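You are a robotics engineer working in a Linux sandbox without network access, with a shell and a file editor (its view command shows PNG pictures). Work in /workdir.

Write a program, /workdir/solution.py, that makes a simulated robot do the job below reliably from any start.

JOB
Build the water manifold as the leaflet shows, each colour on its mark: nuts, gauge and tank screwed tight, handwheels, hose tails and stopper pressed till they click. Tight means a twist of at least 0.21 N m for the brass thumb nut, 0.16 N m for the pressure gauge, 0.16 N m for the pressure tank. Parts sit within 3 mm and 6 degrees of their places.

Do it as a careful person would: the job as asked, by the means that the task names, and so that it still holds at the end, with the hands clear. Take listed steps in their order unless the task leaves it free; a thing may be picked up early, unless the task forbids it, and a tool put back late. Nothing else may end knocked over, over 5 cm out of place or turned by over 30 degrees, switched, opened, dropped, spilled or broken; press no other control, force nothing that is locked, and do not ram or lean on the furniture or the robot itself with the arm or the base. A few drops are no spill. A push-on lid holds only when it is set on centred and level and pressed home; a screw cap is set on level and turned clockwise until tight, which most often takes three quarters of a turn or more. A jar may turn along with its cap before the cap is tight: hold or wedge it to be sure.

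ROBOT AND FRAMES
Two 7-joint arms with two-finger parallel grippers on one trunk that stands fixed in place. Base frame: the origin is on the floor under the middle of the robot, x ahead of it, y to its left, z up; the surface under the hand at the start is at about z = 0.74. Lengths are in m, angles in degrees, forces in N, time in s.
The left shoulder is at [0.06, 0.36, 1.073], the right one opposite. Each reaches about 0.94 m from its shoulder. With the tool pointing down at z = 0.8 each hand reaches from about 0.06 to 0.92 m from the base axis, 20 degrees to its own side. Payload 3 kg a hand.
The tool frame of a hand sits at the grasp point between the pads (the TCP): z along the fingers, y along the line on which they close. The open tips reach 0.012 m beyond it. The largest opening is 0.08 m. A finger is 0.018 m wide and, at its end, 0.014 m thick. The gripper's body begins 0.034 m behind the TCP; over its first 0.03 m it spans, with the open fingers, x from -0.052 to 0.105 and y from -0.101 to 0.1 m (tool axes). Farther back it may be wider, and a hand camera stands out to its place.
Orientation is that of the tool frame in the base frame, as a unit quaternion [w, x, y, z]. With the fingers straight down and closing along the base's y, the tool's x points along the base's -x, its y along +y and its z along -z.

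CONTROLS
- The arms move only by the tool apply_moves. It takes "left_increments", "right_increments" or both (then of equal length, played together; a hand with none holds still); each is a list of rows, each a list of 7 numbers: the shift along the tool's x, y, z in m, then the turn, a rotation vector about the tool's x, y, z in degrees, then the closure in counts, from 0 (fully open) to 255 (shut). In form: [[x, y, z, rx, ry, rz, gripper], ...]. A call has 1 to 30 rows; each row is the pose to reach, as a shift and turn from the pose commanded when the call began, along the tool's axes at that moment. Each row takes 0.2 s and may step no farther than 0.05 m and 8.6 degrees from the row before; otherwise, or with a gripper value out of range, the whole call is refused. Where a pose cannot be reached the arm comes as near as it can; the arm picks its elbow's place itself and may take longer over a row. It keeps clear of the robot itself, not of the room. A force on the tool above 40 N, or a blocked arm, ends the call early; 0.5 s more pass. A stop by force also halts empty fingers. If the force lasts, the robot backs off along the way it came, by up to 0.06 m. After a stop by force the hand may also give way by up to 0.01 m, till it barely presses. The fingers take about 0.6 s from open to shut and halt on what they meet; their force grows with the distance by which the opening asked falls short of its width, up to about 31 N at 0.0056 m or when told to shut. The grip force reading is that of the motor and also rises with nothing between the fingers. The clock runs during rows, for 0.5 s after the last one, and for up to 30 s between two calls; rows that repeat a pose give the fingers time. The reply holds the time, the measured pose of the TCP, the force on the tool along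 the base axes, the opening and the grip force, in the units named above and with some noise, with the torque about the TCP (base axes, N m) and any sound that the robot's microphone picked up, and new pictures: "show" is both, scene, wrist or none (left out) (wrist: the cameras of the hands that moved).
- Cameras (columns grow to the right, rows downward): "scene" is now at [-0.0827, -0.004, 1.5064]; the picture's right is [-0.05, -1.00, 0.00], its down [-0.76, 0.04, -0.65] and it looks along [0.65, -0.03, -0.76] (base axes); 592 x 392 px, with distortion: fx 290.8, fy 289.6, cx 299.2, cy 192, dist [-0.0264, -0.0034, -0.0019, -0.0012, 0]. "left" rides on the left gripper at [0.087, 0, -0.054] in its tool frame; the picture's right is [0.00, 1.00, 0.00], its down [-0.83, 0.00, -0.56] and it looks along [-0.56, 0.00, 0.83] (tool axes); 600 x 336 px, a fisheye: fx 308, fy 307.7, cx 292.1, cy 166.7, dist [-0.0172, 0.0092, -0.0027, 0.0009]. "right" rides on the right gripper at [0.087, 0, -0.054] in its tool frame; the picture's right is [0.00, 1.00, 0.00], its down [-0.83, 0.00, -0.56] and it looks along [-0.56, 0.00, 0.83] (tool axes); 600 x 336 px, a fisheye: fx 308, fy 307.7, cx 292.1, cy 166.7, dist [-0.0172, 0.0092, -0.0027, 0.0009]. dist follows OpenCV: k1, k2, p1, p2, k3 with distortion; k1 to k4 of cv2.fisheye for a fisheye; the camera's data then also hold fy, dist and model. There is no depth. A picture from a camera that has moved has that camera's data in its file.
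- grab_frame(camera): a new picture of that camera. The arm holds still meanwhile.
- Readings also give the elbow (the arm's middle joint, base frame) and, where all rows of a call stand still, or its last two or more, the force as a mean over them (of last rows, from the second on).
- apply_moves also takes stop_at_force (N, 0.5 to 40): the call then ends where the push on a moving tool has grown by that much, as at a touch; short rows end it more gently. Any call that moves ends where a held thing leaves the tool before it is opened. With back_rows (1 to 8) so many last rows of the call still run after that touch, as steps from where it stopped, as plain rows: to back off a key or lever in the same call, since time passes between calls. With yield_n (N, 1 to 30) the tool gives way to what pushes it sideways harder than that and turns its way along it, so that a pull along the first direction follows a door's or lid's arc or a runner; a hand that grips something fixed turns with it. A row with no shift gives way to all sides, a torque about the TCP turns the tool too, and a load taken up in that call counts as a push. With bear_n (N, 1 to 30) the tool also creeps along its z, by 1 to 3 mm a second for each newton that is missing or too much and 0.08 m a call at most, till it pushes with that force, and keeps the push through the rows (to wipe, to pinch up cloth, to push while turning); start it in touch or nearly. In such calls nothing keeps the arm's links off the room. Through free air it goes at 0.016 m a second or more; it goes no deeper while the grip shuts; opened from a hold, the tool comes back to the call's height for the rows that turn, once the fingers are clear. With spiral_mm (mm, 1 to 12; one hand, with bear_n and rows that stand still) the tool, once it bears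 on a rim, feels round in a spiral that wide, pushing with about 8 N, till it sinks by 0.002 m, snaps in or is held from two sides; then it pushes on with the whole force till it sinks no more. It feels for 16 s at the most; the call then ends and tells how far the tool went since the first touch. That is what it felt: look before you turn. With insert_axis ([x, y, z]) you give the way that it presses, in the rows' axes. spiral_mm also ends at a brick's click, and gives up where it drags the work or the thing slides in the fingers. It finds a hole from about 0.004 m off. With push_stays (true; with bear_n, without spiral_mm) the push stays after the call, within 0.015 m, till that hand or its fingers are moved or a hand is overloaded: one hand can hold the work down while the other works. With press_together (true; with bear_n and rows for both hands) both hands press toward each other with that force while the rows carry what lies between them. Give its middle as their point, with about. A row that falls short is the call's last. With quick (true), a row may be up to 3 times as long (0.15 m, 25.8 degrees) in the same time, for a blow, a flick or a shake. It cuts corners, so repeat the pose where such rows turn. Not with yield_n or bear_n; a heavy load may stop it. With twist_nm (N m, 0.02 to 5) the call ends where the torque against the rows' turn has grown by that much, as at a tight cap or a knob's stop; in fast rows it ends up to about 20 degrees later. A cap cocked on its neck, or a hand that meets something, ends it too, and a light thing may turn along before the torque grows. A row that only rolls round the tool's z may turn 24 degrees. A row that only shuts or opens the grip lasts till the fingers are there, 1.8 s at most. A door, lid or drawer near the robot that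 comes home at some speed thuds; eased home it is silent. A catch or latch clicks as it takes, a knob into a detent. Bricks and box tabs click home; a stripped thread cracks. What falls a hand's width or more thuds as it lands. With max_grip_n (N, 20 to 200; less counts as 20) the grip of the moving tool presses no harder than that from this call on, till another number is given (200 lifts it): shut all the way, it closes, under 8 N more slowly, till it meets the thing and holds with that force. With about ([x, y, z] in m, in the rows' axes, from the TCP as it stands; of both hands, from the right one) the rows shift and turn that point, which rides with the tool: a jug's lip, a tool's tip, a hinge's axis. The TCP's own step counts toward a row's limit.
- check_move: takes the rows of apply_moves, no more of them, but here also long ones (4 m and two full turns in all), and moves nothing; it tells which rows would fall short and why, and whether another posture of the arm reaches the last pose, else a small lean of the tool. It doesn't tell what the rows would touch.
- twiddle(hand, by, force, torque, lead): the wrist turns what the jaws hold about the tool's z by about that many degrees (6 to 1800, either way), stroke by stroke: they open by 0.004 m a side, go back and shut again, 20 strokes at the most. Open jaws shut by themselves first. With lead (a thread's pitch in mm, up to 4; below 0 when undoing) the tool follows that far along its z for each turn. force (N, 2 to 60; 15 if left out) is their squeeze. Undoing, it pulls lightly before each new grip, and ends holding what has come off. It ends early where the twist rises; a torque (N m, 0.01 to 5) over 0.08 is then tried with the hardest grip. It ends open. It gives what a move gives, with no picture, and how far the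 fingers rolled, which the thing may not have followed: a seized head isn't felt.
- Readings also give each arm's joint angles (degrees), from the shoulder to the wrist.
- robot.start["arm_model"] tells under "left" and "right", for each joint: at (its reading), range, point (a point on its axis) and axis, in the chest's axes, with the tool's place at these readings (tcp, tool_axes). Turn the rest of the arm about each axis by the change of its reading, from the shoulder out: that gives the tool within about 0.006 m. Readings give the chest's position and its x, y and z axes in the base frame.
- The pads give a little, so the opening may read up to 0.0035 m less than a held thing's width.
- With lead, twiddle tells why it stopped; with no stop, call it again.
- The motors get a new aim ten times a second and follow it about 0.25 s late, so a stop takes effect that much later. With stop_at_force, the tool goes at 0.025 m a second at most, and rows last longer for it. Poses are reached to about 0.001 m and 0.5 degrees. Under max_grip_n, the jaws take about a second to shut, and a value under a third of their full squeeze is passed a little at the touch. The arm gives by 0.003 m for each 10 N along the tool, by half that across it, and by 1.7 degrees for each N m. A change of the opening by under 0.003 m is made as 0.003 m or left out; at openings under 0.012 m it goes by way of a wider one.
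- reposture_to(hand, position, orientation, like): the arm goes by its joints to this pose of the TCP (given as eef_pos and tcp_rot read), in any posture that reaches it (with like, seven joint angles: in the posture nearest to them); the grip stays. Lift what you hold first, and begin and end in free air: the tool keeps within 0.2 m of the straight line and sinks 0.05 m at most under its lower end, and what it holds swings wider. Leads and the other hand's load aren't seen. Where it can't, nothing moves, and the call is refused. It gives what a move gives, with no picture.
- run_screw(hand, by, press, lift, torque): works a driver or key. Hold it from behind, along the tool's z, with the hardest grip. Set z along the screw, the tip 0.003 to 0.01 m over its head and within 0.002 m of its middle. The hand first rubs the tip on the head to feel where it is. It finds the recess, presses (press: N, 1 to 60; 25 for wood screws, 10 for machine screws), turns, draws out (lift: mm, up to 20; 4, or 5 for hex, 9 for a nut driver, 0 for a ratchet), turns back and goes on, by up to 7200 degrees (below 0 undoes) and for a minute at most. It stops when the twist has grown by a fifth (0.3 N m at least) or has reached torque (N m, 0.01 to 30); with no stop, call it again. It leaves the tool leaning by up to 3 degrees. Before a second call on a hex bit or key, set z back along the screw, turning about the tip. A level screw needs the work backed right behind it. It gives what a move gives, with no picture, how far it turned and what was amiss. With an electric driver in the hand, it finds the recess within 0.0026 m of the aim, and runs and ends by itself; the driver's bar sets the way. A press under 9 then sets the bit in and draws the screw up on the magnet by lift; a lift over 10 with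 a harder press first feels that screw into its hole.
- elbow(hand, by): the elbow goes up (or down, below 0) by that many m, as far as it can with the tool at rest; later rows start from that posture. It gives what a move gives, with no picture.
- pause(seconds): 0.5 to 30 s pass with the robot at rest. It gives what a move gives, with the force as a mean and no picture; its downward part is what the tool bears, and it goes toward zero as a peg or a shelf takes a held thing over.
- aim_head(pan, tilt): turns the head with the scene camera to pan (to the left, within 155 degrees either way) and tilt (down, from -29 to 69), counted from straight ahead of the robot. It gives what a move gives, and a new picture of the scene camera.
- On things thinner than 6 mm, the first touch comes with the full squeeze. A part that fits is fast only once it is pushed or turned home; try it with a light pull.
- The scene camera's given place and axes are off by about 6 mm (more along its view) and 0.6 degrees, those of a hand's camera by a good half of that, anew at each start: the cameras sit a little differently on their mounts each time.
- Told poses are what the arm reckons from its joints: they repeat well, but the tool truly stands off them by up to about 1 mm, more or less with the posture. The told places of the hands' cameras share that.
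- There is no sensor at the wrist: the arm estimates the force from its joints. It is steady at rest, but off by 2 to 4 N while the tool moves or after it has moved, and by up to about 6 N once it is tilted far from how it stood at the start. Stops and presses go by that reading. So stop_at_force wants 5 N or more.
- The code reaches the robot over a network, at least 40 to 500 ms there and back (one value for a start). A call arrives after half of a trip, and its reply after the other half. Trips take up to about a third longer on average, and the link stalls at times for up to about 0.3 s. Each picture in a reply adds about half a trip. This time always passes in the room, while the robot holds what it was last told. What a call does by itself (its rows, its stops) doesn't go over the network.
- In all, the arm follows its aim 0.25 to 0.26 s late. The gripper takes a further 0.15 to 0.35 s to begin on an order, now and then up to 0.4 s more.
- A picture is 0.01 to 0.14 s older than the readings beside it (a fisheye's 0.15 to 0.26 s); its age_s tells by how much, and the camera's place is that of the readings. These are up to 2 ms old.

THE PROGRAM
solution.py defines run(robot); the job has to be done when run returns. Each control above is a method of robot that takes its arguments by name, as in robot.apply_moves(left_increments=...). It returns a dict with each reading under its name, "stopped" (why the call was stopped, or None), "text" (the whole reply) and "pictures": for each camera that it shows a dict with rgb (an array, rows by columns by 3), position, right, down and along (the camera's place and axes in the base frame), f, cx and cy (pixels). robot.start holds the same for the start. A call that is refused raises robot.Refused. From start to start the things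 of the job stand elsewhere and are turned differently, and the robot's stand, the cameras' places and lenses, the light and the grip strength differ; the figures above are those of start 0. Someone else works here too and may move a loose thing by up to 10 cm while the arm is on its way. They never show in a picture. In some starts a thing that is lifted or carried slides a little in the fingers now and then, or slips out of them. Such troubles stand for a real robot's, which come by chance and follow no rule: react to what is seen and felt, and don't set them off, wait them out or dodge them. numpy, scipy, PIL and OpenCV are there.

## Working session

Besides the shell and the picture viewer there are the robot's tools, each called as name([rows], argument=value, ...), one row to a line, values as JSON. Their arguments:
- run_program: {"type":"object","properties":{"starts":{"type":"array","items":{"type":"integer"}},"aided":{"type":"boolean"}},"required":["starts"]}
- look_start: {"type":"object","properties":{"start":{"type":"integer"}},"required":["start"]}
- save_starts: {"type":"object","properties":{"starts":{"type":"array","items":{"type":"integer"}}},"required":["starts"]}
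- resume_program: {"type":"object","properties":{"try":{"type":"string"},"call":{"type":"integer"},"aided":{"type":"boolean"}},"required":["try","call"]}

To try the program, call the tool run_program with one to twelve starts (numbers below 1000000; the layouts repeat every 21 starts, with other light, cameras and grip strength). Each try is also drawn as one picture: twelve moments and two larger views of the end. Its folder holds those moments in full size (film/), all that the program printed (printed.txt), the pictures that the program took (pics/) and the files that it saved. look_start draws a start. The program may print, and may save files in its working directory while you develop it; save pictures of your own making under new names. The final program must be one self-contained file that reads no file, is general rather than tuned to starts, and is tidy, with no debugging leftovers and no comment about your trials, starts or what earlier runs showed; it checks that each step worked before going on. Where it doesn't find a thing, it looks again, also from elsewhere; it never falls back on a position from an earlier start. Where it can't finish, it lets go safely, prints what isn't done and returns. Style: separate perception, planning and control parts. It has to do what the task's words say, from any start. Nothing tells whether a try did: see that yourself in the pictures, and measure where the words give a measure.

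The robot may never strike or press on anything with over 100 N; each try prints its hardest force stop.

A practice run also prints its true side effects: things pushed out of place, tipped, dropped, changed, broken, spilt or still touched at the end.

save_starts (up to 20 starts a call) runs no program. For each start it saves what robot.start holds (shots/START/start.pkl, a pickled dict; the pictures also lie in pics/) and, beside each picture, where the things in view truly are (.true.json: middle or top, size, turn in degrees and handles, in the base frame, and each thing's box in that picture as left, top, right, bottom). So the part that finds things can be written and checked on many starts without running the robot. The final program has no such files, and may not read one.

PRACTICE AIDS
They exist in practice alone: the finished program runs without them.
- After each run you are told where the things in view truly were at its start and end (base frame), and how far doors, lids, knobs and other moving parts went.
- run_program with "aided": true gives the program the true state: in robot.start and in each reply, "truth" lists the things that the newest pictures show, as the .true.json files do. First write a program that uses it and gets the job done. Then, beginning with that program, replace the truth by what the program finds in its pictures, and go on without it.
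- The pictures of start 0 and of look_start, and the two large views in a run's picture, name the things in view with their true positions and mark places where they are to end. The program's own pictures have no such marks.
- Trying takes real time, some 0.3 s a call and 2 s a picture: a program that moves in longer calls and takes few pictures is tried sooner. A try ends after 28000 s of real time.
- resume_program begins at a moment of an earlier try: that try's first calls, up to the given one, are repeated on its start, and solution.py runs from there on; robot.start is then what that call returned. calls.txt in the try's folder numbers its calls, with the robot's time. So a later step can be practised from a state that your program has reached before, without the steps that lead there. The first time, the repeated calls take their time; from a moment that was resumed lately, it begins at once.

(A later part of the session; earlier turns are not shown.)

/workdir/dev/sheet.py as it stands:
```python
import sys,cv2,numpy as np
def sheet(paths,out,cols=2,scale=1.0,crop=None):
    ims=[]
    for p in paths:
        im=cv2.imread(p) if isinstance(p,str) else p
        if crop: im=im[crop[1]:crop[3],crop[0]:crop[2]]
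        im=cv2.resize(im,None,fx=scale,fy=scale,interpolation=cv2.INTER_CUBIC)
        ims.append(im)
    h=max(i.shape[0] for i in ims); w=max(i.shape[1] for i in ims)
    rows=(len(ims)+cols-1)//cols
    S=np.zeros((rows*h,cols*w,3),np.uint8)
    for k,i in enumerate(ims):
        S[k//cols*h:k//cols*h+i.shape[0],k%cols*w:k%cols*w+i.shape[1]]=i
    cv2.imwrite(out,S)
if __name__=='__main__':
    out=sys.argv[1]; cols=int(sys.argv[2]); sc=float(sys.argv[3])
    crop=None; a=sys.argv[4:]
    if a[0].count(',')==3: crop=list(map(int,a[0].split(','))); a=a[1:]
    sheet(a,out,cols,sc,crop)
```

```bash
cd /workdir; cat dev/src/40_scene.py; cat dev/debug.py dev/build.py dev/lib.py
```

```text
# ======================================================================================
# Perception: the cameras' errors, the furniture and the parts
# ======================================================================================

BOARD_TOP = BENCH_HEIGHT + BOARD_HEIGHT
BLOCK_TOP = BOARD_TOP + BLOCK_HEIGHT


class Calibration:
    """How far one arm's camera and joints truly stand off their told places, and how it shows white."""

    SPRINGS = np.r_[springs([4 * MM] * 3 + [0.5] * 3), 1 / np.radians([0.1] * 7)]

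    def __init__(self, chain):
        self.chain, self.errors, self.white = chain, np.zeros(13), USUAL_WHITE

    @property
    def mount(self):
        return Pose(self.errors[:3], spun(self.errors[3:6]))

    def deflection(self, joints):
        return self.chain.deflection(joints, self.errors[6:])

    def slopes(self, view, centre):
        """The camera's shift and turn about `centre` for each of the errors."""
        _, _, axes, points = self.chain.forward(view.joints[None])
        axes, points = np.vstack([view.pose.R.T, axes[0]]), np.vstack([[view.pose.p] * 3, points[0]])
        return np.vstack([np.hstack([view.pose.R.T, np.zeros((3, 3))]), np.hstack([np.cross(axes, centre - points), axes])]).T

    def learn_white(self, views, block):
        line = block.apply([[x * MM, 4 * MM, 0] for x in range(-140, 141, 10)])
        self.white = np.median(np.vstack([sample(v.shades, v.project(line[None]))[0][v.shows(line)] for v in views]), 0)


def calibrate(calibrations, views, block):
    """Fits the errors of both arms and the block's pose to the block's marks in the views."""
    start, moved = Body(MARKS, block), np.zeros(6 + 2 * 13)
    stiffness = np.diag(np.r_[springs((0.05, 0.05, 0.3 * MM, 0.01, 0.01, 30)), Calibration.SPRINGS, Calibration.SPRINGS])
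    marks = start
    for reach in (10, 7, 4, 2, 2):
        many = []
        for view in views:
            borders = find_borders(view, marks, reach)
            own = -borders.slopes @ calibrations[view.side].slopes(view, marks.centre)
            many.append(replace(borders, slopes=np.hstack([borders.slopes, *(own * (side == view.side) for side in SIDES)])))
        borders = Borders.joined(many)
        step = borders.step(0.4 * reach, stiffness, moved)
        moved += step
        marks = Body(MARKS, block.turned(spun(moved[3:6]), start.centre).shifted(moved[:3]))
        for side, errors in zip(SIDES, moved[6:].reshape(2, 13)):
            calibrations[side].errors = errors.copy()
            if reach == 7:
                calibrations[side].learn_white([view for view in views if view.side == side], marks.pose)
        for view in views:
            view.calibrate(calibrations[view.side])
    return borders.judge(marks, step)


def rectangle(x, y):
    return np.array(list(itertools.product(x, y, [0]))) * MM


def find_block(views):
    """The block's rough pose by the pattern of its marks, or None."""
    top = rectangle((-150, 150), (-55, 52))
    marks = [solid for solid in MARKS.solids if solid.colour in (RED, BLUE)]
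    pattern = [(RED, -0.15, top), (BLUE, -0.15, top), (GREY, 0.15, top),
               *((solid.colour, 1, solid.corners) for solid in marks), *((GREY, 0, solid.corners) for solid in marks)]
    plan = FloorPlan(views, BLOCK_TOP, (0.55, 0), (0.35, 0.5), cell=4 * MM)
    pose, _ = plan.match(pattern, range(0, 360, 6))
    pose, score = plan.match(pattern, heading(pose.x) + np.arange(-4, 5))
    say("block", round(score, 2))  #DBG
    return pose if score > 0.25 else None


def find_board(views, block):
    """The board's pose by its rim, or None."""
    pattern = [(BENCH, 1, rectangle((-445, 445), (-185, 190))), (BENCH, -1, rectangle((-420, 420), (-165, 165))),
               (BENCH, 0, rectangle((-395, 395), (-145, 140)))]
    pose, score = FloorPlan(views, BOARD_TOP, block.p, (0.4, 0.65), cell=4 * MM).match(pattern, np.arange(-120, -60, 2))
    say("board", round(score, 2))  #DBG
    return fit_pose(Body(BOARD, pose), views, (8, 5, 3), FLAT, others=[Body(BLOCK, block)]).body.pose if score > 0.15 else None


def find_leaflet(views, board):
    """The leaflet's pose by its lower edge, or None."""
    pattern = [(GREY, -1, rectangle((-240, 240), (-20, 20))), (GREY, 1, rectangle((-210, 210), (0, 20)))]
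    plan = FloorPlan(views, BENCH_HEIGHT + 4 * MM, board.apply([0, 0.27, 0]), (0.15, 0.45), cell=4 * MM)
    pose, score = plan.match(pattern, np.arange(-115, -65, 2))
    sheet = Body(LEAFLET, pose @ Pose(R=turn(AHEAD, LEAFLET_SLOPE)))
    say("leaflet", round(score, 2))  #DBG
    return fit_pose(sheet, views, (10, 6, 3), FLAT).body.pose if score > 0.3 else None


class Scene:
    """What is known of the workplace: the furniture, the loose parts and the slots that are filled."""

    ZONE = ((-0.56, 0.56), (-0.23, 0.42))

    def __init__(self, block, board, leaflet, filled):
        self.block, self.board, self.leaflet = block, board, leaflet
        self.filled, self.loose = filled, []

    def installed(self, slot):
        return Body(slot.kind.installed, slot.pose(self.block, slot.kind.seated))

    def bodies(self, *without):
        """Everything that stands on the bench, without the given loose parts and slots."""
        back_sheet = self.leaflet.turned(turn(UP, 180), self.leaflet.apply(2 * LEAFLET.middle))
        return [Body(BLOCK, self.block), Body(HOLDERS, self.board), Body(LEAFLET, self.leaflet), Body(LEAFLET, back_sheet),
                *(self.installed(slot) for slot in self.filled if slot not in without),
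                *(body for body in self.loose if body not in without)]

    def floor(self, points):
        """The height of bench, board or block under each point."""
        def over(pose, solid):
            local = pose.local(points)[..., :2]
            return ((local > solid.bounds[0][:2]) & (local < solid.bounds[1][:2])).all(-1)
        return np.select([over(self.block, BLOCK.solids[1]), over(self.board, BOARD.solids[0])], [BLOCK_TOP, BOARD_TOP], BENCH_HEIGHT)

    def in_zone(self, point):
        return all(low < value < high for value, (low, high) in zip(self.board.local(point), self.ZONE))

    def missing(self):
        """The kinds of which not every piece is accounted for."""
        known = [thing.kind for thing in self.loose + self.filled]
        return [kind for kind in [PLATE, *ROUND_PARTS] if known.count(kind) < kind.count]


def resting(kind, axes, spot, floor):
    """A body with these axes that has its middle over `spot` and its lowest point at height `floor`."""
    lowest = ((kind.skin - kind.middle) @ axes[2]).min()
    return Body(kind, Pose(np.r_[spot[:2], floor - lowest] - axes @ kind.middle, axes))


def best_views(views, point, count):
    """The views that show the point from nearest and most steeply."""
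    rim = point + circle(0.025, 0, 6)
    merits = [view.shows(rim).mean() ** 2 * unit(view.pose.p - point)[2] / norm(view.pose.p - point) for view in views]
    return [views[i] for i in np.argsort(merits)[::-1][:count] if merits[i] > 0.35 * max(merits)]


def blobs_in(views, scene, known):
    """The patches of colour that no known body accounts for, the largest first."""
    found = []
    for view in views:
        nadir = np.r_[view.pose.p[:2], BOARD_TOP + 15 * MM]
        chip = Chip(view, nadir, 1.3 * norm(view.pose.p - nadir), known, cell=2.5 * MM, hiding=False)
        found += [(area * unit(view.pose.p - point)[2] ** 2, colour, point) for area, colour, point in chip.blobs()
                  if 90 < area < 8000 and scene.in_zone(point)]
    return sorted(found, key=lambda blob: -blob[0])


def weigh(body, chips):
    """The evidence for the body in square mm, and its share of what could show of the body."""
    evidence, shown, whole = sum(chip.evidence(body) for chip in chips)
    return evidence, evidence / max(shown, 0.3 * whole, 1)


def plausibility(body, scene):
    """Less than 1 for a body that floats, sinks into the floor, stands on its head or leans."""
    gap = np.percentile(body.skin[:, 2] - scene.floor(body.skin), 1)
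    leans = min(abs(body.tilt - tilt) for tilt in body.kind.rests) > (0.5 if body.kind.length < 0.02 or body.tilt < 30 else 15)
    return (0.7 + 0.3 * np.exp(-(gap / (2.5 * MM)) ** 2)) * (0.85 if body.tilt > 110 else 1) * (0.8 if leans else 1)


def guesses_at(kinds, centre, floor, chips):
    """The few ways in which parts of these kinds would best explain the colours round a spot."""
    span = np.arange(-27, 28, 1.5)
    shifts = np.array(list(itertools.product(span, span, (0, -6, 6)))) * MM
    moves = [(chip.project(centre + shifts) - chip.half)[None] for chip in chips]
    scored = []
    for kind in kinds:
        for tilt in kind.rests + kind.leans:
            for yaw in range(0, 360, 360 if tilt % 180 == 0 else 15 if kind.length > 0.02 else 45):
                body = resting(kind, turn(UP, yaw) @ turn(LEFT, tilt), centre, floor)
                sums = sum(chip.evidence_when_shifted(body, move)[0] for chip, move in zip(chips, moves))
                scored.append((sums.max() * (1 if tilt in kind.rests else 0.85), Body(kind, body.pose.shifted(shifts[sums.argmax()]))))
    scored.sort(key=lambda guess: -guess[0])
    guesses = []
    for score, body in scored:
        distinct = not any(body.kind is other.kind and angle_between(body.pose.z, other.pose.z) < 35 for other in guesses)
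        if score > 0.6 * scored[0][0] > 0 and distinct and len(guesses) < 4:
            guesses.append(body)
    return guesses


def identify(kinds, spot, views, scene, known):
    """The part of these kinds that best explains the views round a spot, or None."""
    centre = np.r_[spot[:2], scene.floor(spot) + 18 * MM]
    views = best_views(views, centre, 4)
    if not views:
        return None
    chips = [Chip(view, centre, 0.035 + max(kind.radius for kind in kinds), known) for view in views]
    fits = []
    for guess in guesses_at(kinds, centre, scene.floor(spot), chips):
        fits.append(fit_pose(guess, views, others=known))
        if round(guess.tilt) % 180 == 0:
            flat = resting(guess.kind, guess.pose.R, fits[-1].body.centre, scene.floor(fits[-1].body.centre))
            fits.append(fit_pose(flat, views, (4, 3, 2, 2), STANDING, others=known))
    results = [(weigh(fit.body, chips), fit) for fit in fits]
    results = [(evidence * (1 - fit.error) * plausibility(fit.body, scene), share, fit) for (evidence, share), fit in results]
    if not results:
        return None
    _, share, fit = max(results, key=lambda result: result[0])
    fit.body.note = (share, fit.agreement, fit.error, [(r[2].body.kind.name, round(r[2].body.tilt), round(heading(r[2].body.pose.z)), round(r[0])) for r in results])  #DBG
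    return fit.body if share > 0.37 and fit.agreement > 0.35 else None


def find_plate(scene, views):
    """The keeper plate, where the views show it lying loose, or None."""
    pattern = [(GREY, -0.5, rectangle((-165, 165), (-28, 28))), (GREY, 1, rectangle((-149, 149), (-16, 16)))]
    plan = FloorPlan(views, BOARD_TOP + 13 * MM, scene.board.p, (0.4, 0.6), cell=4 * MM)
    pose, score = plan.match(pattern, range(0, 180, 3))
    fit = fit_pose(Body(PLATE, pose.shifted(-5 * MM * UP)), views, leeway=UNROLLED, axes=pose.R, others=scene.bodies())
    say("plate", round(score, 2), round(fit.agreement, 2), fit.body.pose.p, fit.body.tilt)  #DBG
    return fit.body if score > 0.4 and fit.agreement > 0.4 else None


def find_parts(scene, views):
    """Adds to the scene the missing parts that the views show."""
    if PLATE in scene.missing() and (plate := find_plate(scene, views)):
        scene.loose.append(plate)
    failed = []
    for _ in range(3):
        before = len(scene.loose)
        for _, colour, spot in blobs_in(views, scene, scene.bodies()) if scene.missing() else ():
            kinds = [kind for kind in scene.missing() if colour in kind.colours]
            explained = any(norm(body.skin[:, :2] - spot[:2]).min() < 0.02 for body in scene.loose[before:])
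            if kinds and not explained and not any(colour == c and norm(spot - p) < 0.012 for c, p in failed):
                if body := identify(kinds, spot, views, scene, scene.bodies()):
                    scene.loose.append(body)
                else:
                    failed.append((colour, spot))
        if len(scene.loose) == before:
            break


def share_in(view, body, others):
    """How well the view bears the body out, from -1 to 1; about 0 where it does not show the body's place."""
    if view.pose.local(body.centre)[2] < 0.03 or not view.shows(body.skin[::20]).any():
        return 0.0
    return weigh(body, [Chip(view, body.centre, 1.3 * body.kind.radius, others)])[1]


def forget_moved(scene, views):
    """Takes the loose parts out of the scene that the views no longer show in their places; returns them."""
    moved = []
    for body in scene.loose:
        clear = [view for view in views if view.steepness(body.centre) < 55 and view.shows(body.skin[::20]).mean() > 0.6]
        if clear and max(share_in(view, body, scene.bodies(body)) for view in clear) < -0.1:
            moved.append(body)
    scene.loose = [body for body in scene.loose if body not in moved]
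    return moved


def confirm(body, view, scene):
    """The loose part as a close view shows it, or None if it is not there."""
    others = scene.bodies(body)
    if body.kind is not PLATE:
        body = identify([body.kind], body.centre, [view, *body.views[:3]], scene, others)
    if body is None:
        return None
    fit = fit_pose(body, [view], (4, 3, 2, 2), TOUCH_UP, others=others)
    say("confirm", body.kind.name, "ag %.2f share %.2f" % (fit.agreement, share_in(view, fit.body, others)), "shift", (fit.body.centre - body.centre) / MM)  #DBG
    return replace(fit.body, views=body.views) if fit.agreement > 0.35 and share_in(view, fit.body, others) > 0.3 else None


def see_load(load, views):
    """Where the views show a held part to be in the hand; the first view is the holder's own."""
    tool = views[0].tool
    fit = fit_pose(Body(load.kind, tool @ load.pose), views, (10, 6, 4, 2, 2), IN_HAND, tool.R)
    say("load", load.kind.name, "ag %.2f n %d" % (fit.agreement, fit.support), "was", load.pose.p / MM, load.pose.z, "is", tool.local(fit.body.pose.p) / MM, fit.body.pose.z @ tool.R)  #DBG
    return replace(load, pose=tool.inverse() @ fit.body.pose) if fit.agreement > 0.3 else load


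def fit_marks(scene, block, views, leeway, held=()):
    """The block's marks fitted to the views, leaving out what the parts hide of them."""
    fitted = [Body(slot.kind.installed, slot.pose(block, slot.kind.seated)) for slot in scene.filled]
    return fit_pose(Body(MARKS, block), views, (8, 5, 3, 2, 2), leeway, others=[*held, *fitted])


def follow_block(scene, views, held=()):
    """Brings the block's pose up to date; tells whether the views show its marks about where they were."""
    fit = fit_marks(scene, scene.block, views, NUDGED, held)
    say("block ag %.2f n %d" % (fit.agreement, fit.support), (fit.body.pose.p - scene.block.p) / MM, round(wrap(heading(fit.body.pose.x) - heading(scene.block.x)), 2))  #DBG
    if fit.agreement > 0.4:
        scene.block = fit.body.pose
    return fit.agreement > 0.4


def height_in_slot(slot, views, scene):
    """How far above its seat the views show the slot's part to be, or None if it is not there."""
    seated, others = scene.installed(slot), scene.bodies(slot)
    fit = fit_pose(seated, views, (10, 6, 4, 2, 2), IN_SLOT, others=others)
    share = max(share_in(view, fit.body, others) for view in views)
    say("slot", str(slot), "ag %.2f n %d share %.2f" % (fit.agreement, fit.support, share), (fit.body.pose.p - seated.pose.p) / MM)  #DBG
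    return fit.body.pose.p[2] - seated.pose.p[2] if share > 0.2 else None

# ---- development only
import pickle, time, io, os, traceback
T0 = time.time()
NOW = [0.0, 0]
np.set_printoptions(precision=2, suppress=True, linewidth=220)
def say(*a):
    with open('log.txt', 'a') as f: print('%4d %5.0f' % (NOW[1], NOW[0]), *a, file=f)
SKIP = ('left_', 'right_', 'time_s', 'chest', 'head pan', 'left joints allow', 'right joints allow', 'stops so far', '{', 'stopped', 'truth')
TRUTH = [None]
def log_call(control, a, r):
    NOW[0] = r['time_s']; NOW[1] += 1
    if r.get('truth'): TRUTH[0] = r['truth']
    k = a.get('hand') or ('left' if 'left_increments' in a else 'right')
    ex = [l[:160] for l in r['text'].split('\n') if l and not l.startswith(SKIP)]
    opts = {x: y for x, y in a.items() if 'incr' not in x and x not in ('show', 'hand', 'insert_axis')}
    R = Rotation.from_quat(np.roll(r[k + '_tcp_rot'], -1)).as_matrix()
    with open('calls.log', 'a') as f:
        print(NOW[1], r['time_s'], round(time.time() - T0), k[0], control, len(a.get(k + '_increments', [])), opts, r[k + '_eef_pos'], 'spin %.1f tilt %.1f' % (spin_of(R), angle_between(R[:, 2], -UP)), 'gap', r[k + '_finger_gap'], 'F', r[k + '_wrist_force'], 'T', r[k + '_wrist_torque'], 'q', r[k + '_joint angles'], 'elb', r[k + '_elbow'], (r['stopped'] or '')[:140], ex, file=f)
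    if ex or (r['stopped'] and 'as much as was asked' not in r['stopped']): say('   >', control, opts, (r['stopped'] or '')[:140], ex)
def log_check(rows, r):
    NOW[1] += 1
    if any('fall short' in k for k in r): say('   check:', r['text'][:400].replace('\n', ' | '))
def describe(a):
    return '%s %s (%.3f %.3f %.3f) spin %.0f tilt %.0f open %.0f cost %.0f' % (a.hand.side[0].upper(), a.body.kind.name + ' t%.0f y%.0f' % (a.body.tilt, heading(a.body.pose.z)) if a.body else '', *a.tool.p, spin_of(a.tool.R), slant_of(a.tool), a.opening * 1000, a.cost)
def _table():
    t = {'c:' + k: v for k, v in globals().items() if isinstance(v, type) and v.__module__ == Pose.__module__}
    t.update({'k:' + k.name: k for k in ROUND_PARTS + [PLATE, MARKS, BLOCK]}); t.update({'s:%d' % i: s for i, s in enumerate(SLOTS)}); return t
class _P(pickle.Pickler):
    def persistent_id(s, o):
        if hasattr(o, 'apply_moves') and not isinstance(o, type): return 'robot'
        return s.ids.get(id(o))
    def reducer_override(s, o):
        if isinstance(o, (View, Body)):
            return (object.__new__, (type(o),), {k: v for k, v in o.__dict__.items() if k not in ('odds', 'shades', 'open', 'skin')})
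        return NotImplemented
def dumps(o, f):
    p = _P(f, 4); p.ids = {id(v): k for k, v in _table().items()}; p.dump(o)
def loads(f, robot=None):
    u = type('U', (pickle.Unpickler,), {'persistent_load': lambda s, i: robot if i == 'robot' else _table()[i]})(f); return u.load()
def _lean(scene):
    s = Scene(scene.block, scene.board, scene.leaflet, list(scene.filled)); s.loose = [Body(b.kind, b.pose) for b in scene.loose]; return s
def keep(job, view, aim):
    with open('views.pkl', 'ab') as f:
        dumps(dict(call=NOW[1], where=traceback.extract_stack(limit=3)[0].name + '/' + traceback.extract_stack(limit=2)[0].name, view=view, scene=_lean(job.scene), loads={h.side: h.load for h in job.hands}, tools={h.side: h.tool for h in job.hands}, tool=aim and aim.tool, body=aim and aim.body, truth=TRUTH[0]), f)
def keep_survey(job, views):
    say('scene:', ' | '.join('%s %s t%.0f y%.0f' % (b.kind.name, (b.centre * 1000).round().astype(int), b.tilt, heading(b.pose.z)) for b in job.scene.loose), 'MISSING', [k.name for k in job.scene.missing()])
    with open('views.pkl', 'ab') as f: dumps(dict(call=NOW[1], where='survey', views=views, scene=_lean(job.scene), truth=TRUTH[0]), f)
def checkpoint(job, slot):
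    say('=====', slot, 'real %.0f' % (time.time() - T0))
    reading = job.link.reading; job.link.reading = None
    with open('ckpt_%d.pkl' % NOW[1], 'wb') as f: dumps((job, NOW[1]), f)
    job.link.reading = reading
    if STOP_AT and STOP_AT in slot.kind.name: raise Unfinished('stop')
def resume(job, robot):
    if not RESUME: return job
    with open(RESUME, 'rb') as f: job, NOW[1] = loads(f, robot)
    job.link.reading = robot.start; job.build = lambda: [(checkpoint(job, s), job.install(s)) for s in SLOTS if s not in job.done]
    return job
"""build.py dev [resume=path] [stop=name] [extra=file] | release"""
import sys,glob,re
opts=dict(a.split('=') for a in sys.argv[2:])
src=''.join(open(f).read() for f in sorted(glob.glob('/workdir/dev/src/*.py')))
if sys.argv[1]=='release':
    src='\n'.join(l for l in src.split('\n') if not l.endswith('#DBG'))
else:
    src+=open('/workdir/dev/debug.py').read()+'RESUME, STOP_AT = %r, %r\n'%(opts.get('resume'),opts.get('stop'))
    if 'resume' in opts: src=src.replace('    assembler = Assembler(robot)\n','    assembler = None\n')
    if 'extra' in opts: src+=open(opts['extra']).read()
compile(src,'solution.py','exec'); open(opts.get('out','/workdir/solution.py'),'w').write(src); print(len(src.split('\n')),'lines')
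import glob,pickle,time,sys,os
VERBOSE=[False]
def say(*a):
    if VERBOSE[0]: print(*a)
def keep(*a,**k): pass
for f in sorted(glob.glob('/workdir/dev/src/*.py')): exec(compile(open(f).read(),f,'exec'))
sys.path.insert(0,'/workdir')
from sheet import sheet
STARTS=(0,1,3,4,5,6,7,9,10,13,15,16)
def told(r,s): return Pose(r[s+'_eef_pos'],Rotation.from_quat(r[s+'_tcp_rot'],scalar_first=True).as_matrix())
def mkview(r,s): return View(r['pictures'][s],s,np.radians(r[s+'_joint angles']),told(r,s),r[s+'_finger_gap'])
def dataset(st,run='006'):
    L=pickle.load(open(f'/workdir/runs/{run}_start{st}/log.pkl','rb'))
    return L,[mkview(r,s) for r in L[1:] for s in r.get('pictures',{})]
def draw(view,bodies,gain=1.0,scale=1,colour=(0,255,0)):
    im=cv2.resize(np.clip(view.rgb[:,:,::-1]*float(gain),0,255).astype(np.uint8),None,fx=scale,fy=scale,interpolation=cv2.INTER_CUBIC)
    for b in bodies:
        if view.pose.local(b.centre)[2]<0.02: continue
        for u,v in (view.project(outline(b,view.pose.p,spacing=0.0015)[0])+0.5)*scale-0.5:
            if 0<=u<im.shape[1]-1 and 0<=v<im.shape[0]-1: im[int(round(v)),int(round(u))]=colour
    return im
COL=np.array([[0,0,255],[255,0,0],[0,255,255],[0,0,0],[255,255,255],[0,0,0],[80,130,190],[40,110,60],[0,0,0]],float)
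def classes(odds):
    p=(odds+1)/2; p[...,GREY]=0; p[...,HOLE]=0; p[...,WOOD]*=1-p[...,BLACK]; p[...,BENCH]*=1-p[...,BLACK]
    return np.clip(p@COL*(np.abs(odds).sum(-1,keepdims=True)>0)+128*(np.abs(odds).sum(-1,keepdims=True)==0),0,255).astype(np.uint8)
def calset(st):
    L,V=dataset(st); P,x=pickle.load(open(f'/workdir/dev/cal{st}.pkl','rb'))
    for v,(p,R) in zip(V,P): v.tool=Pose(p,R)@v.told.inverse()@v.told_tool; v.pose=Pose(p,R)
    B=flat_pose(x[12:15],np.degrees(x[15])); pts=B.apply([[x*MM,0.003,0] for x in range(-140,141,10)])
    for side in SIDES:
        W=np.median(np.vstack([sample(v.rgb,v.project(pts[None]))[0][v.shows(pts)] for v in V if v.side==side and v.steepness(B.p)<50]),0)
        for v in V:
            if v.side==side: v.white=W
    return L,V,B
np.set_printoptions(precision=2,suppress=True,linewidth=200)
def chains(S):
    chest=Pose(S['chest position'],np.transpose(S['chest axes'])); return {k:Chain(S['arm_model'][k],chest) for k in SIDES}
def calset(st,run='006'):
    L,V=dataset(st,run); C={k:Calibration(c) for k,c in chains(L[0]).items()}
    f=f'/workdir/dev/cache_{run}_{st}.pkl'
    if not os.path.exists(f):
        pose=find_block([V[0],V[9]]); B=calibrate(C,[v for v in V if norm(v.pose.p-pose.p)<0.36],pose).body.pose
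        pickle.dump(({k:(c.errors,c.white) for k,c in C.items()},B.p,B.R),open(f,'wb'))
    d,p,R=pickle.load(open(f,'rb'))
    for k in SIDES: C[k].errors,C[k].white=d[k]
    for v in V: v.calibrate(C[v.side])
    return L,V,Pose(p,R),C
TN={'cartridge':'cartridge','tail':'tail','handwheel':'handwheel','stopper':'stopper','nut':'nut','plate':'plate'}
def versus(b,T):
    k=b.kind.name.split()[-1]; c=[t for t in T if k in t['name']]
    if not c: return 'c=%s tilt %.0f yaw %.0f'%(b.centre,b.tilt,heading(b.pose.z))
    t=min(c,key=lambda t:norm(b.centre-t['centre']))
    return 'd=%s tilt %.0f/%d yaw %.0f/%d'%(((b.centre-t['centre'])*1000).round(1),b.tilt,t['tilt'],heading(b.pose.z),t['yaw'])
def crop(view,bodies,centre,half=45,scale=4,gain=None):
    u,v=view.project(centre); g=gain or 210/view.white.mean()
    im=draw(view,bodies,g,scale); P=np.zeros((im.shape[0]+4*half*scale,im.shape[1]+4*half*scale,3),np.uint8); P[2*half*scale:-2*half*scale,2*half*scale:-2*half*scale]=im
    u,v=int((np.clip(u,0,599)+half)*scale),int((np.clip(v,0,335)+half)*scale); return P[v:v+2*half*scale,u:u+2*half*scale].copy()
def ccrop(view,centre,half=45,scale=4):
    u,v=view.project(centre); im=cv2.copyMakeBorder(classes(view.odds),2*half,2*half,2*half,2*half,0); u,v=int(np.clip(u,0,599)+half),int(np.clip(v,0,335)+half)
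    return cv2.resize(im[v:v+2*half,u:u+2*half],None,fx=scale,fy=scale,interpolation=cv2.INTER_NEAREST)
def scene_of(st):
    L,V,B,C=calset(st); board=find_board(V,B); lf=find_leaflet(V,board)
    return L,V,Scene(B,board,lf,[])
def load_scene(st):
    K={k.name:k for k in ROUND_PARTS+[PLATE]}; D=pickle.load(open(f'/workdir/dev/scene{st}.pkl','rb'))
    P={n:Pose(p,R) for n,p,R in D[-3:]}; S=Scene(P['block'],P['board'],P['leaflet'],[]); S.loose=[Body(K[n],Pose(p,R)) for n,p,R in D[:-3]]
    return S
def zoom(view,body,size=300,radius=None,lines=True,roll=True):
    """undistorted, axis-up enlargement with outline"""
    radius=radius or body.kind.radius*1.25; lens=Lens(view.pose.p,body.centre)
    if roll and norm(np.cross(lens.pose.z,body.pose.z))>0.2: lens.pose=Pose(lens.eye,axes_from(lens.pose.z,-body.pose.z))
    sp=np.linspace(-radius,radius,size); g=lens.pose.apply(np.stack([*np.meshgrid(sp,sp),np.full((size,size),lens.distance)],-1))
    im=cv2.remap(view.rgb,view.project(g).astype(np.float32),None,cv2.INTER_CUBIC)[:,:,::-1].astype(float); im=np.clip(255*(im/max(np.percentile(im,99),60))**0.8,0,255).astype(np.uint8).copy()
    if lines:
        for u,v in ((lens.project(outline(body,view.pose.p,spacing=0.0015)[0])+radius)/(2*radius)*(size-1)).round().astype(int):
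            if 0<=u<size-1 and 0<=v<size-1: im[v:v+2,u:u+2]=(0,255,0)
    return im
```

```bash
cd /workdir; cat dev/t_plan.py dev/t_why.py dev/t_det.py
```

```text
exec(open('/workdir/dev/lib.py').read())
class FakeHand:
    def __init__(s,side,chain):
        s.side,s.chain,s.load,s.gap=side,chain,None,0.08; s.outward=1 if side=='left' else -1
        s.camera=Pose([0.087,0,-0.054],axes_from([-0.5627,0,0.8267],[-0.8267,0,-0.5627])); s.park()
    def go(s,p): s.tool=p; s.joints=s.chain.solve([p])[0][0]
    def park(s): s.go(parking_pose(s))
def desc(a): return '%s (%.2f %.2f %.3f) spin %.0f tilt %.0f open %.0f cost %.0f'%(a.hand.side[0].upper(),*a.tool.p,spin_of(a.tool.R),slant_of(a.tool),a.opening*1000,a.cost)
def simulate(S,H,verbose=True):
    P=Planner(S,H); stats=dict(ho=0,relay=0,fail=[],rows=0)
    def travel(h,goal):
        r=route(h,goal,Obstacles(S))
        if r is None: print('      NO ROUTE'); stats['fail'].append('route')
        else:
            stats['rows']+=len(r)
            for a,b in zip([h.tool]+r,r):
                ang=np.degrees(Rotation.from_matrix(a.R.T@b.R).magnitude()); d=norm(a.p-b.p)
                assert d<0.0495 and (ang<8.55 or (ang<23.9 and d<1e-9 and angle_between(a.z,b.z)<1e-2)),(ang,d)
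            assert r[-1].is_near(goal,1e-6,0.01)
            if not h.chain.solve(r)[1].all(): print('      path leaves the reach',h.chain.solve(r)[1].astype(int))
        h.go(goal)
    for slot in SLOTS:
        P.start_afresh(); log=[]; t0=time.time(); odd=False
        for it in range(12):
            h=next((h for h in H if h.load),None)
            if h is None:
                a=P.fetch(slot.kind)
                if a is None: log.append('NO GRIP'); break
                log.append('pick %s t%.0f slant %.0f '%('' if a.body.kind is slot.kind else a.body.kind.name,a.body.tilt,angle_between(a.load.pose.z,-UP))+desc(a))
                a.hand.gap=a.opening; travel(a.hand,a.tool.backed(HOVER)); S.loose.remove(a.body); a.hand.load=a.load; a.hand.gap=a.load.width; a.hand.go(a.tool.shifted(0.025*UP)); P.other(a.hand).park()
                odd|=slant_of(a.tool)>20 or a.opening-a.load.width<0.012
            elif h.load.kind is slot.kind and (a:=P.seating(h,h.load)):
                log.append('seat '+desc(a)); travel(h,a.tool.shifted(UP*(slot.kind.touch-slot.kind.entered+0.015))); h.load=None; S.filled.append(slot); h.go(a.tool.backed(0.05)); odd|=slant_of(a.tool)>8
                k=slot.kind
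                if k.clicks or k.turns:
                    o=P.over(slot,k.seated+k.length+FINGER_REACH,0) if k.clicks else P.over(slot,k.seated+k.grips[0][0]*MM+0.002,k.grips[0][1]*MM+0.01)
                    if o is None: log.append('NO FASTEN'); odd=True
                break
            elif h.load.kind is slot.kind and (m:=P.hand_over(h,h.load)):
                log.append('over '+desc(m[0])+' > '+desc(m[1])); travel(h,m[0].tool); travel(m[1].hand,m[1].tool.backed(0.05)); h.load=None; h.park(); m[1].hand.load=m[1].load; m[1].hand.go(m[1].tool); m[1].hand.gap=m[1].load.width; stats['ho']+=1
            else:
                a=P.resting_place(h,h.load); odd=True
                if a is None: log.append('NO REST'); break
                log.append('rest t%.0f '%a.body.tilt+desc(a)); travel(h,a.tool.shifted(0.02*UP)); h.load=None; S.loose.append(a.body); h.go(a.tool.backed(HOVER)); stats['relay']+=1
        if slot not in S.filled:
            stats['fail'].append(slot.kind.name); S.filled.append(slot); odd=True
            for h in H: h.load=None
            w=[b for b in S.loose if b.kind is slot.kind]
            if w and 'NO GRIP' in log: print('   ',[(b.centre,b.tilt,heading(b.pose.z)) for b in w]); S.loose.remove(w[0])
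        if verbose or odd: print('  %-16s %.1fs'%(slot.kind.name,time.time()-t0),' | '.join(log))
    return stats
if __name__=='__main__':
    for st in map(int,sys.argv[2:]) if sys.argv[2:] else STARTS:
        S=load_scene(st); C=chains(pickle.load(open(f'/workdir/shots/{st}/start.pkl','rb'))); H=[FakeHand(k,C[k]) for k in SIDES]
        print('==',st); t=time.time(); print('  ',simulate(S,H,sys.argv[1]=='v'),'%.0fs'%(time.time()-t))
exec(open('/workdir/dev/t_plan.py').read().split("if __name__")[0])
import collections
def setup(st,upto):
    S=load_scene(st); C=chains(pickle.load(open(f'/workdir/shots/{st}/start.pkl','rb'))); H=[FakeHand(k,C[k]) for k in SIDES]
    for slot in SLOTS:
        if upto in slot.kind.name: break
        S.filled.append(slot); S.loose.remove(next(b for b in S.loose if b.kind is slot.kind))
    return S,H,Planner(S,H)
def top(S,body,tools=(),half=0.13,size=400):
    im=np.full((size,size,3),90,np.uint8); c=body.centre
    def uv(p): return np.column_stack([size/2-(p[:,1]-c[1])/half*size/2,size/2-(p[:,0]-c[0])/half*size/2]).astype(int)
    for b in S.bodies()+[Body(BOARD_RIM,S.board)]:
        for so in b.kind.solids:
            P=b.pose.apply(so.skin); P=P[P[:,2]<0.86]
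            for u,v in uv(P): 
                if 0<=u<size and 0<=v<size: cv2.circle(im,(u,v),1,[int(x) for x in COL[so.colour]] if so.colour!=GREY else (200,200,200),-1)
    for t,o in tools:
        for cs in box_corners(hand_boxes(o)[[0,3,6,10]]): cv2.polylines(im,[cv2.convexHull(uv(t.apply(cs)).astype(np.int32))],True,(0,255,0))
    return im
def why(S,H,P,body):
    print(body.kind.name,body.centre,'tilt %.0f yaw %.0f'%(body.tilt,heading(body.pose.z)),'low %.1f'%((body.skin[:,2]-S.floor(body.skin)).min()*1000),'under',[o.kind.name for o in S.loose if o is not body and lies_on(o,body)])
    O=Obstacles(S,body); aims=[Aim(h,t,w) for t,w in grip_poses(body) for h in H]; R=P.within_reach(aims); print('  poses',len(aims),'in reach',len(R)); rows=[]
    for a in R:
        best=max((O.room(a.tool.backed(b*MM),swept_hand(opening_for(a.opening,5*MM))),b) for b in (0,2,4,6,7.5)); t=a.tool.backed(best[1]*MM); load=Load(body.kind,t.inverse()@body.pose,a.opening)
        rows.append((best[0],a.hand.side[0],round(angle_between(load.pose.z,-UP)),round(slant_of(t)),round(a.opening*1000),best[1],pinches_cleanly(load),round(O.room(t,hand_boxes(a.opening)[:6])*1000,1),t))
    rows.sort(key=lambda r:-r[0])
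    for r in [r for r in rows if r[6]][:3]+[r for r in rows if not r[6]][:2]: print('   room %.1f'%(r[0]*1000),*r[1:8])
    g=P.grip(body); print('  ->',g and desc(g))
    return top(S,body,[(g.tool,g.opening)] if g else [])
if __name__=='__main__':
    ims=[]
    for st,name,p in eval(sys.argv[1]):
        S,H,P=setup(st,name); S0=load_scene(st); b=min((b for b in S.loose if name in b.kind.name),key=lambda b:norm(b.centre[:2]-p)); print('==',st,end=' '); ims.append(why(S,H,P,b))
    sheet(ims,'/workdir/v/a.png',4)
exec(open('/workdir/dev/lib.py').read())
VERBOSE[0]=True
for st in map(int,sys.argv[1:]) if sys.argv[1:] else STARTS:
    L,V,S=scene_of(st)
    t1=time.time(); find_parts(S,V); t2=time.time(); T=L[0]['truth']
    print('==',st,'t %.1f'%(t2-t1),'missing',[k.name for k in S.missing()],'min share %.2f ag %.2f'%(min(b.note[0] for b in S.loose[1:]),min(b.note[1] for b in S.loose[1:])))
    pickle.dump([(b.kind.name,b.pose.p,b.pose.R) for b in S.loose]+[(n,p.p,p.R) for n,p in (('block',S.block),('board',S.board),('leaflet',S.leaflet))],open(f'/workdir/dev/scene{st}.pkl','wb'))
    for b in S.loose[1:]:
        c=[t for t in T if b.kind.name.split()[-1] in t['name']]; t=min(c,key=lambda t:norm(b.centre-t['centre'])) if c else None
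        if (t is not None and (norm(b.centre-t['centre'])>0.004 or abs(b.tilt-t['tilt'])>8)) or b.note[0]<0.5 or b.note[1]<0.55:
            print('  %-16s'%b.kind.name,versus(b,T),'sh %.2f ag %.2f er %.2f'%b.note[:3],[(a[0].split()[-1][:4],)+a[1:] for a in b.note[3]])
    for t in T:
        if 'block' not in t['name'] and min(norm(b.centre-t['centre']) for b in S.loose)>0.01: print('   UNSEEN',t['name'],t['centre'],t['tilt'],S.board.local(t['centre']),sum(v.shows(np.array(t['centre']))[0] for v in V))
```

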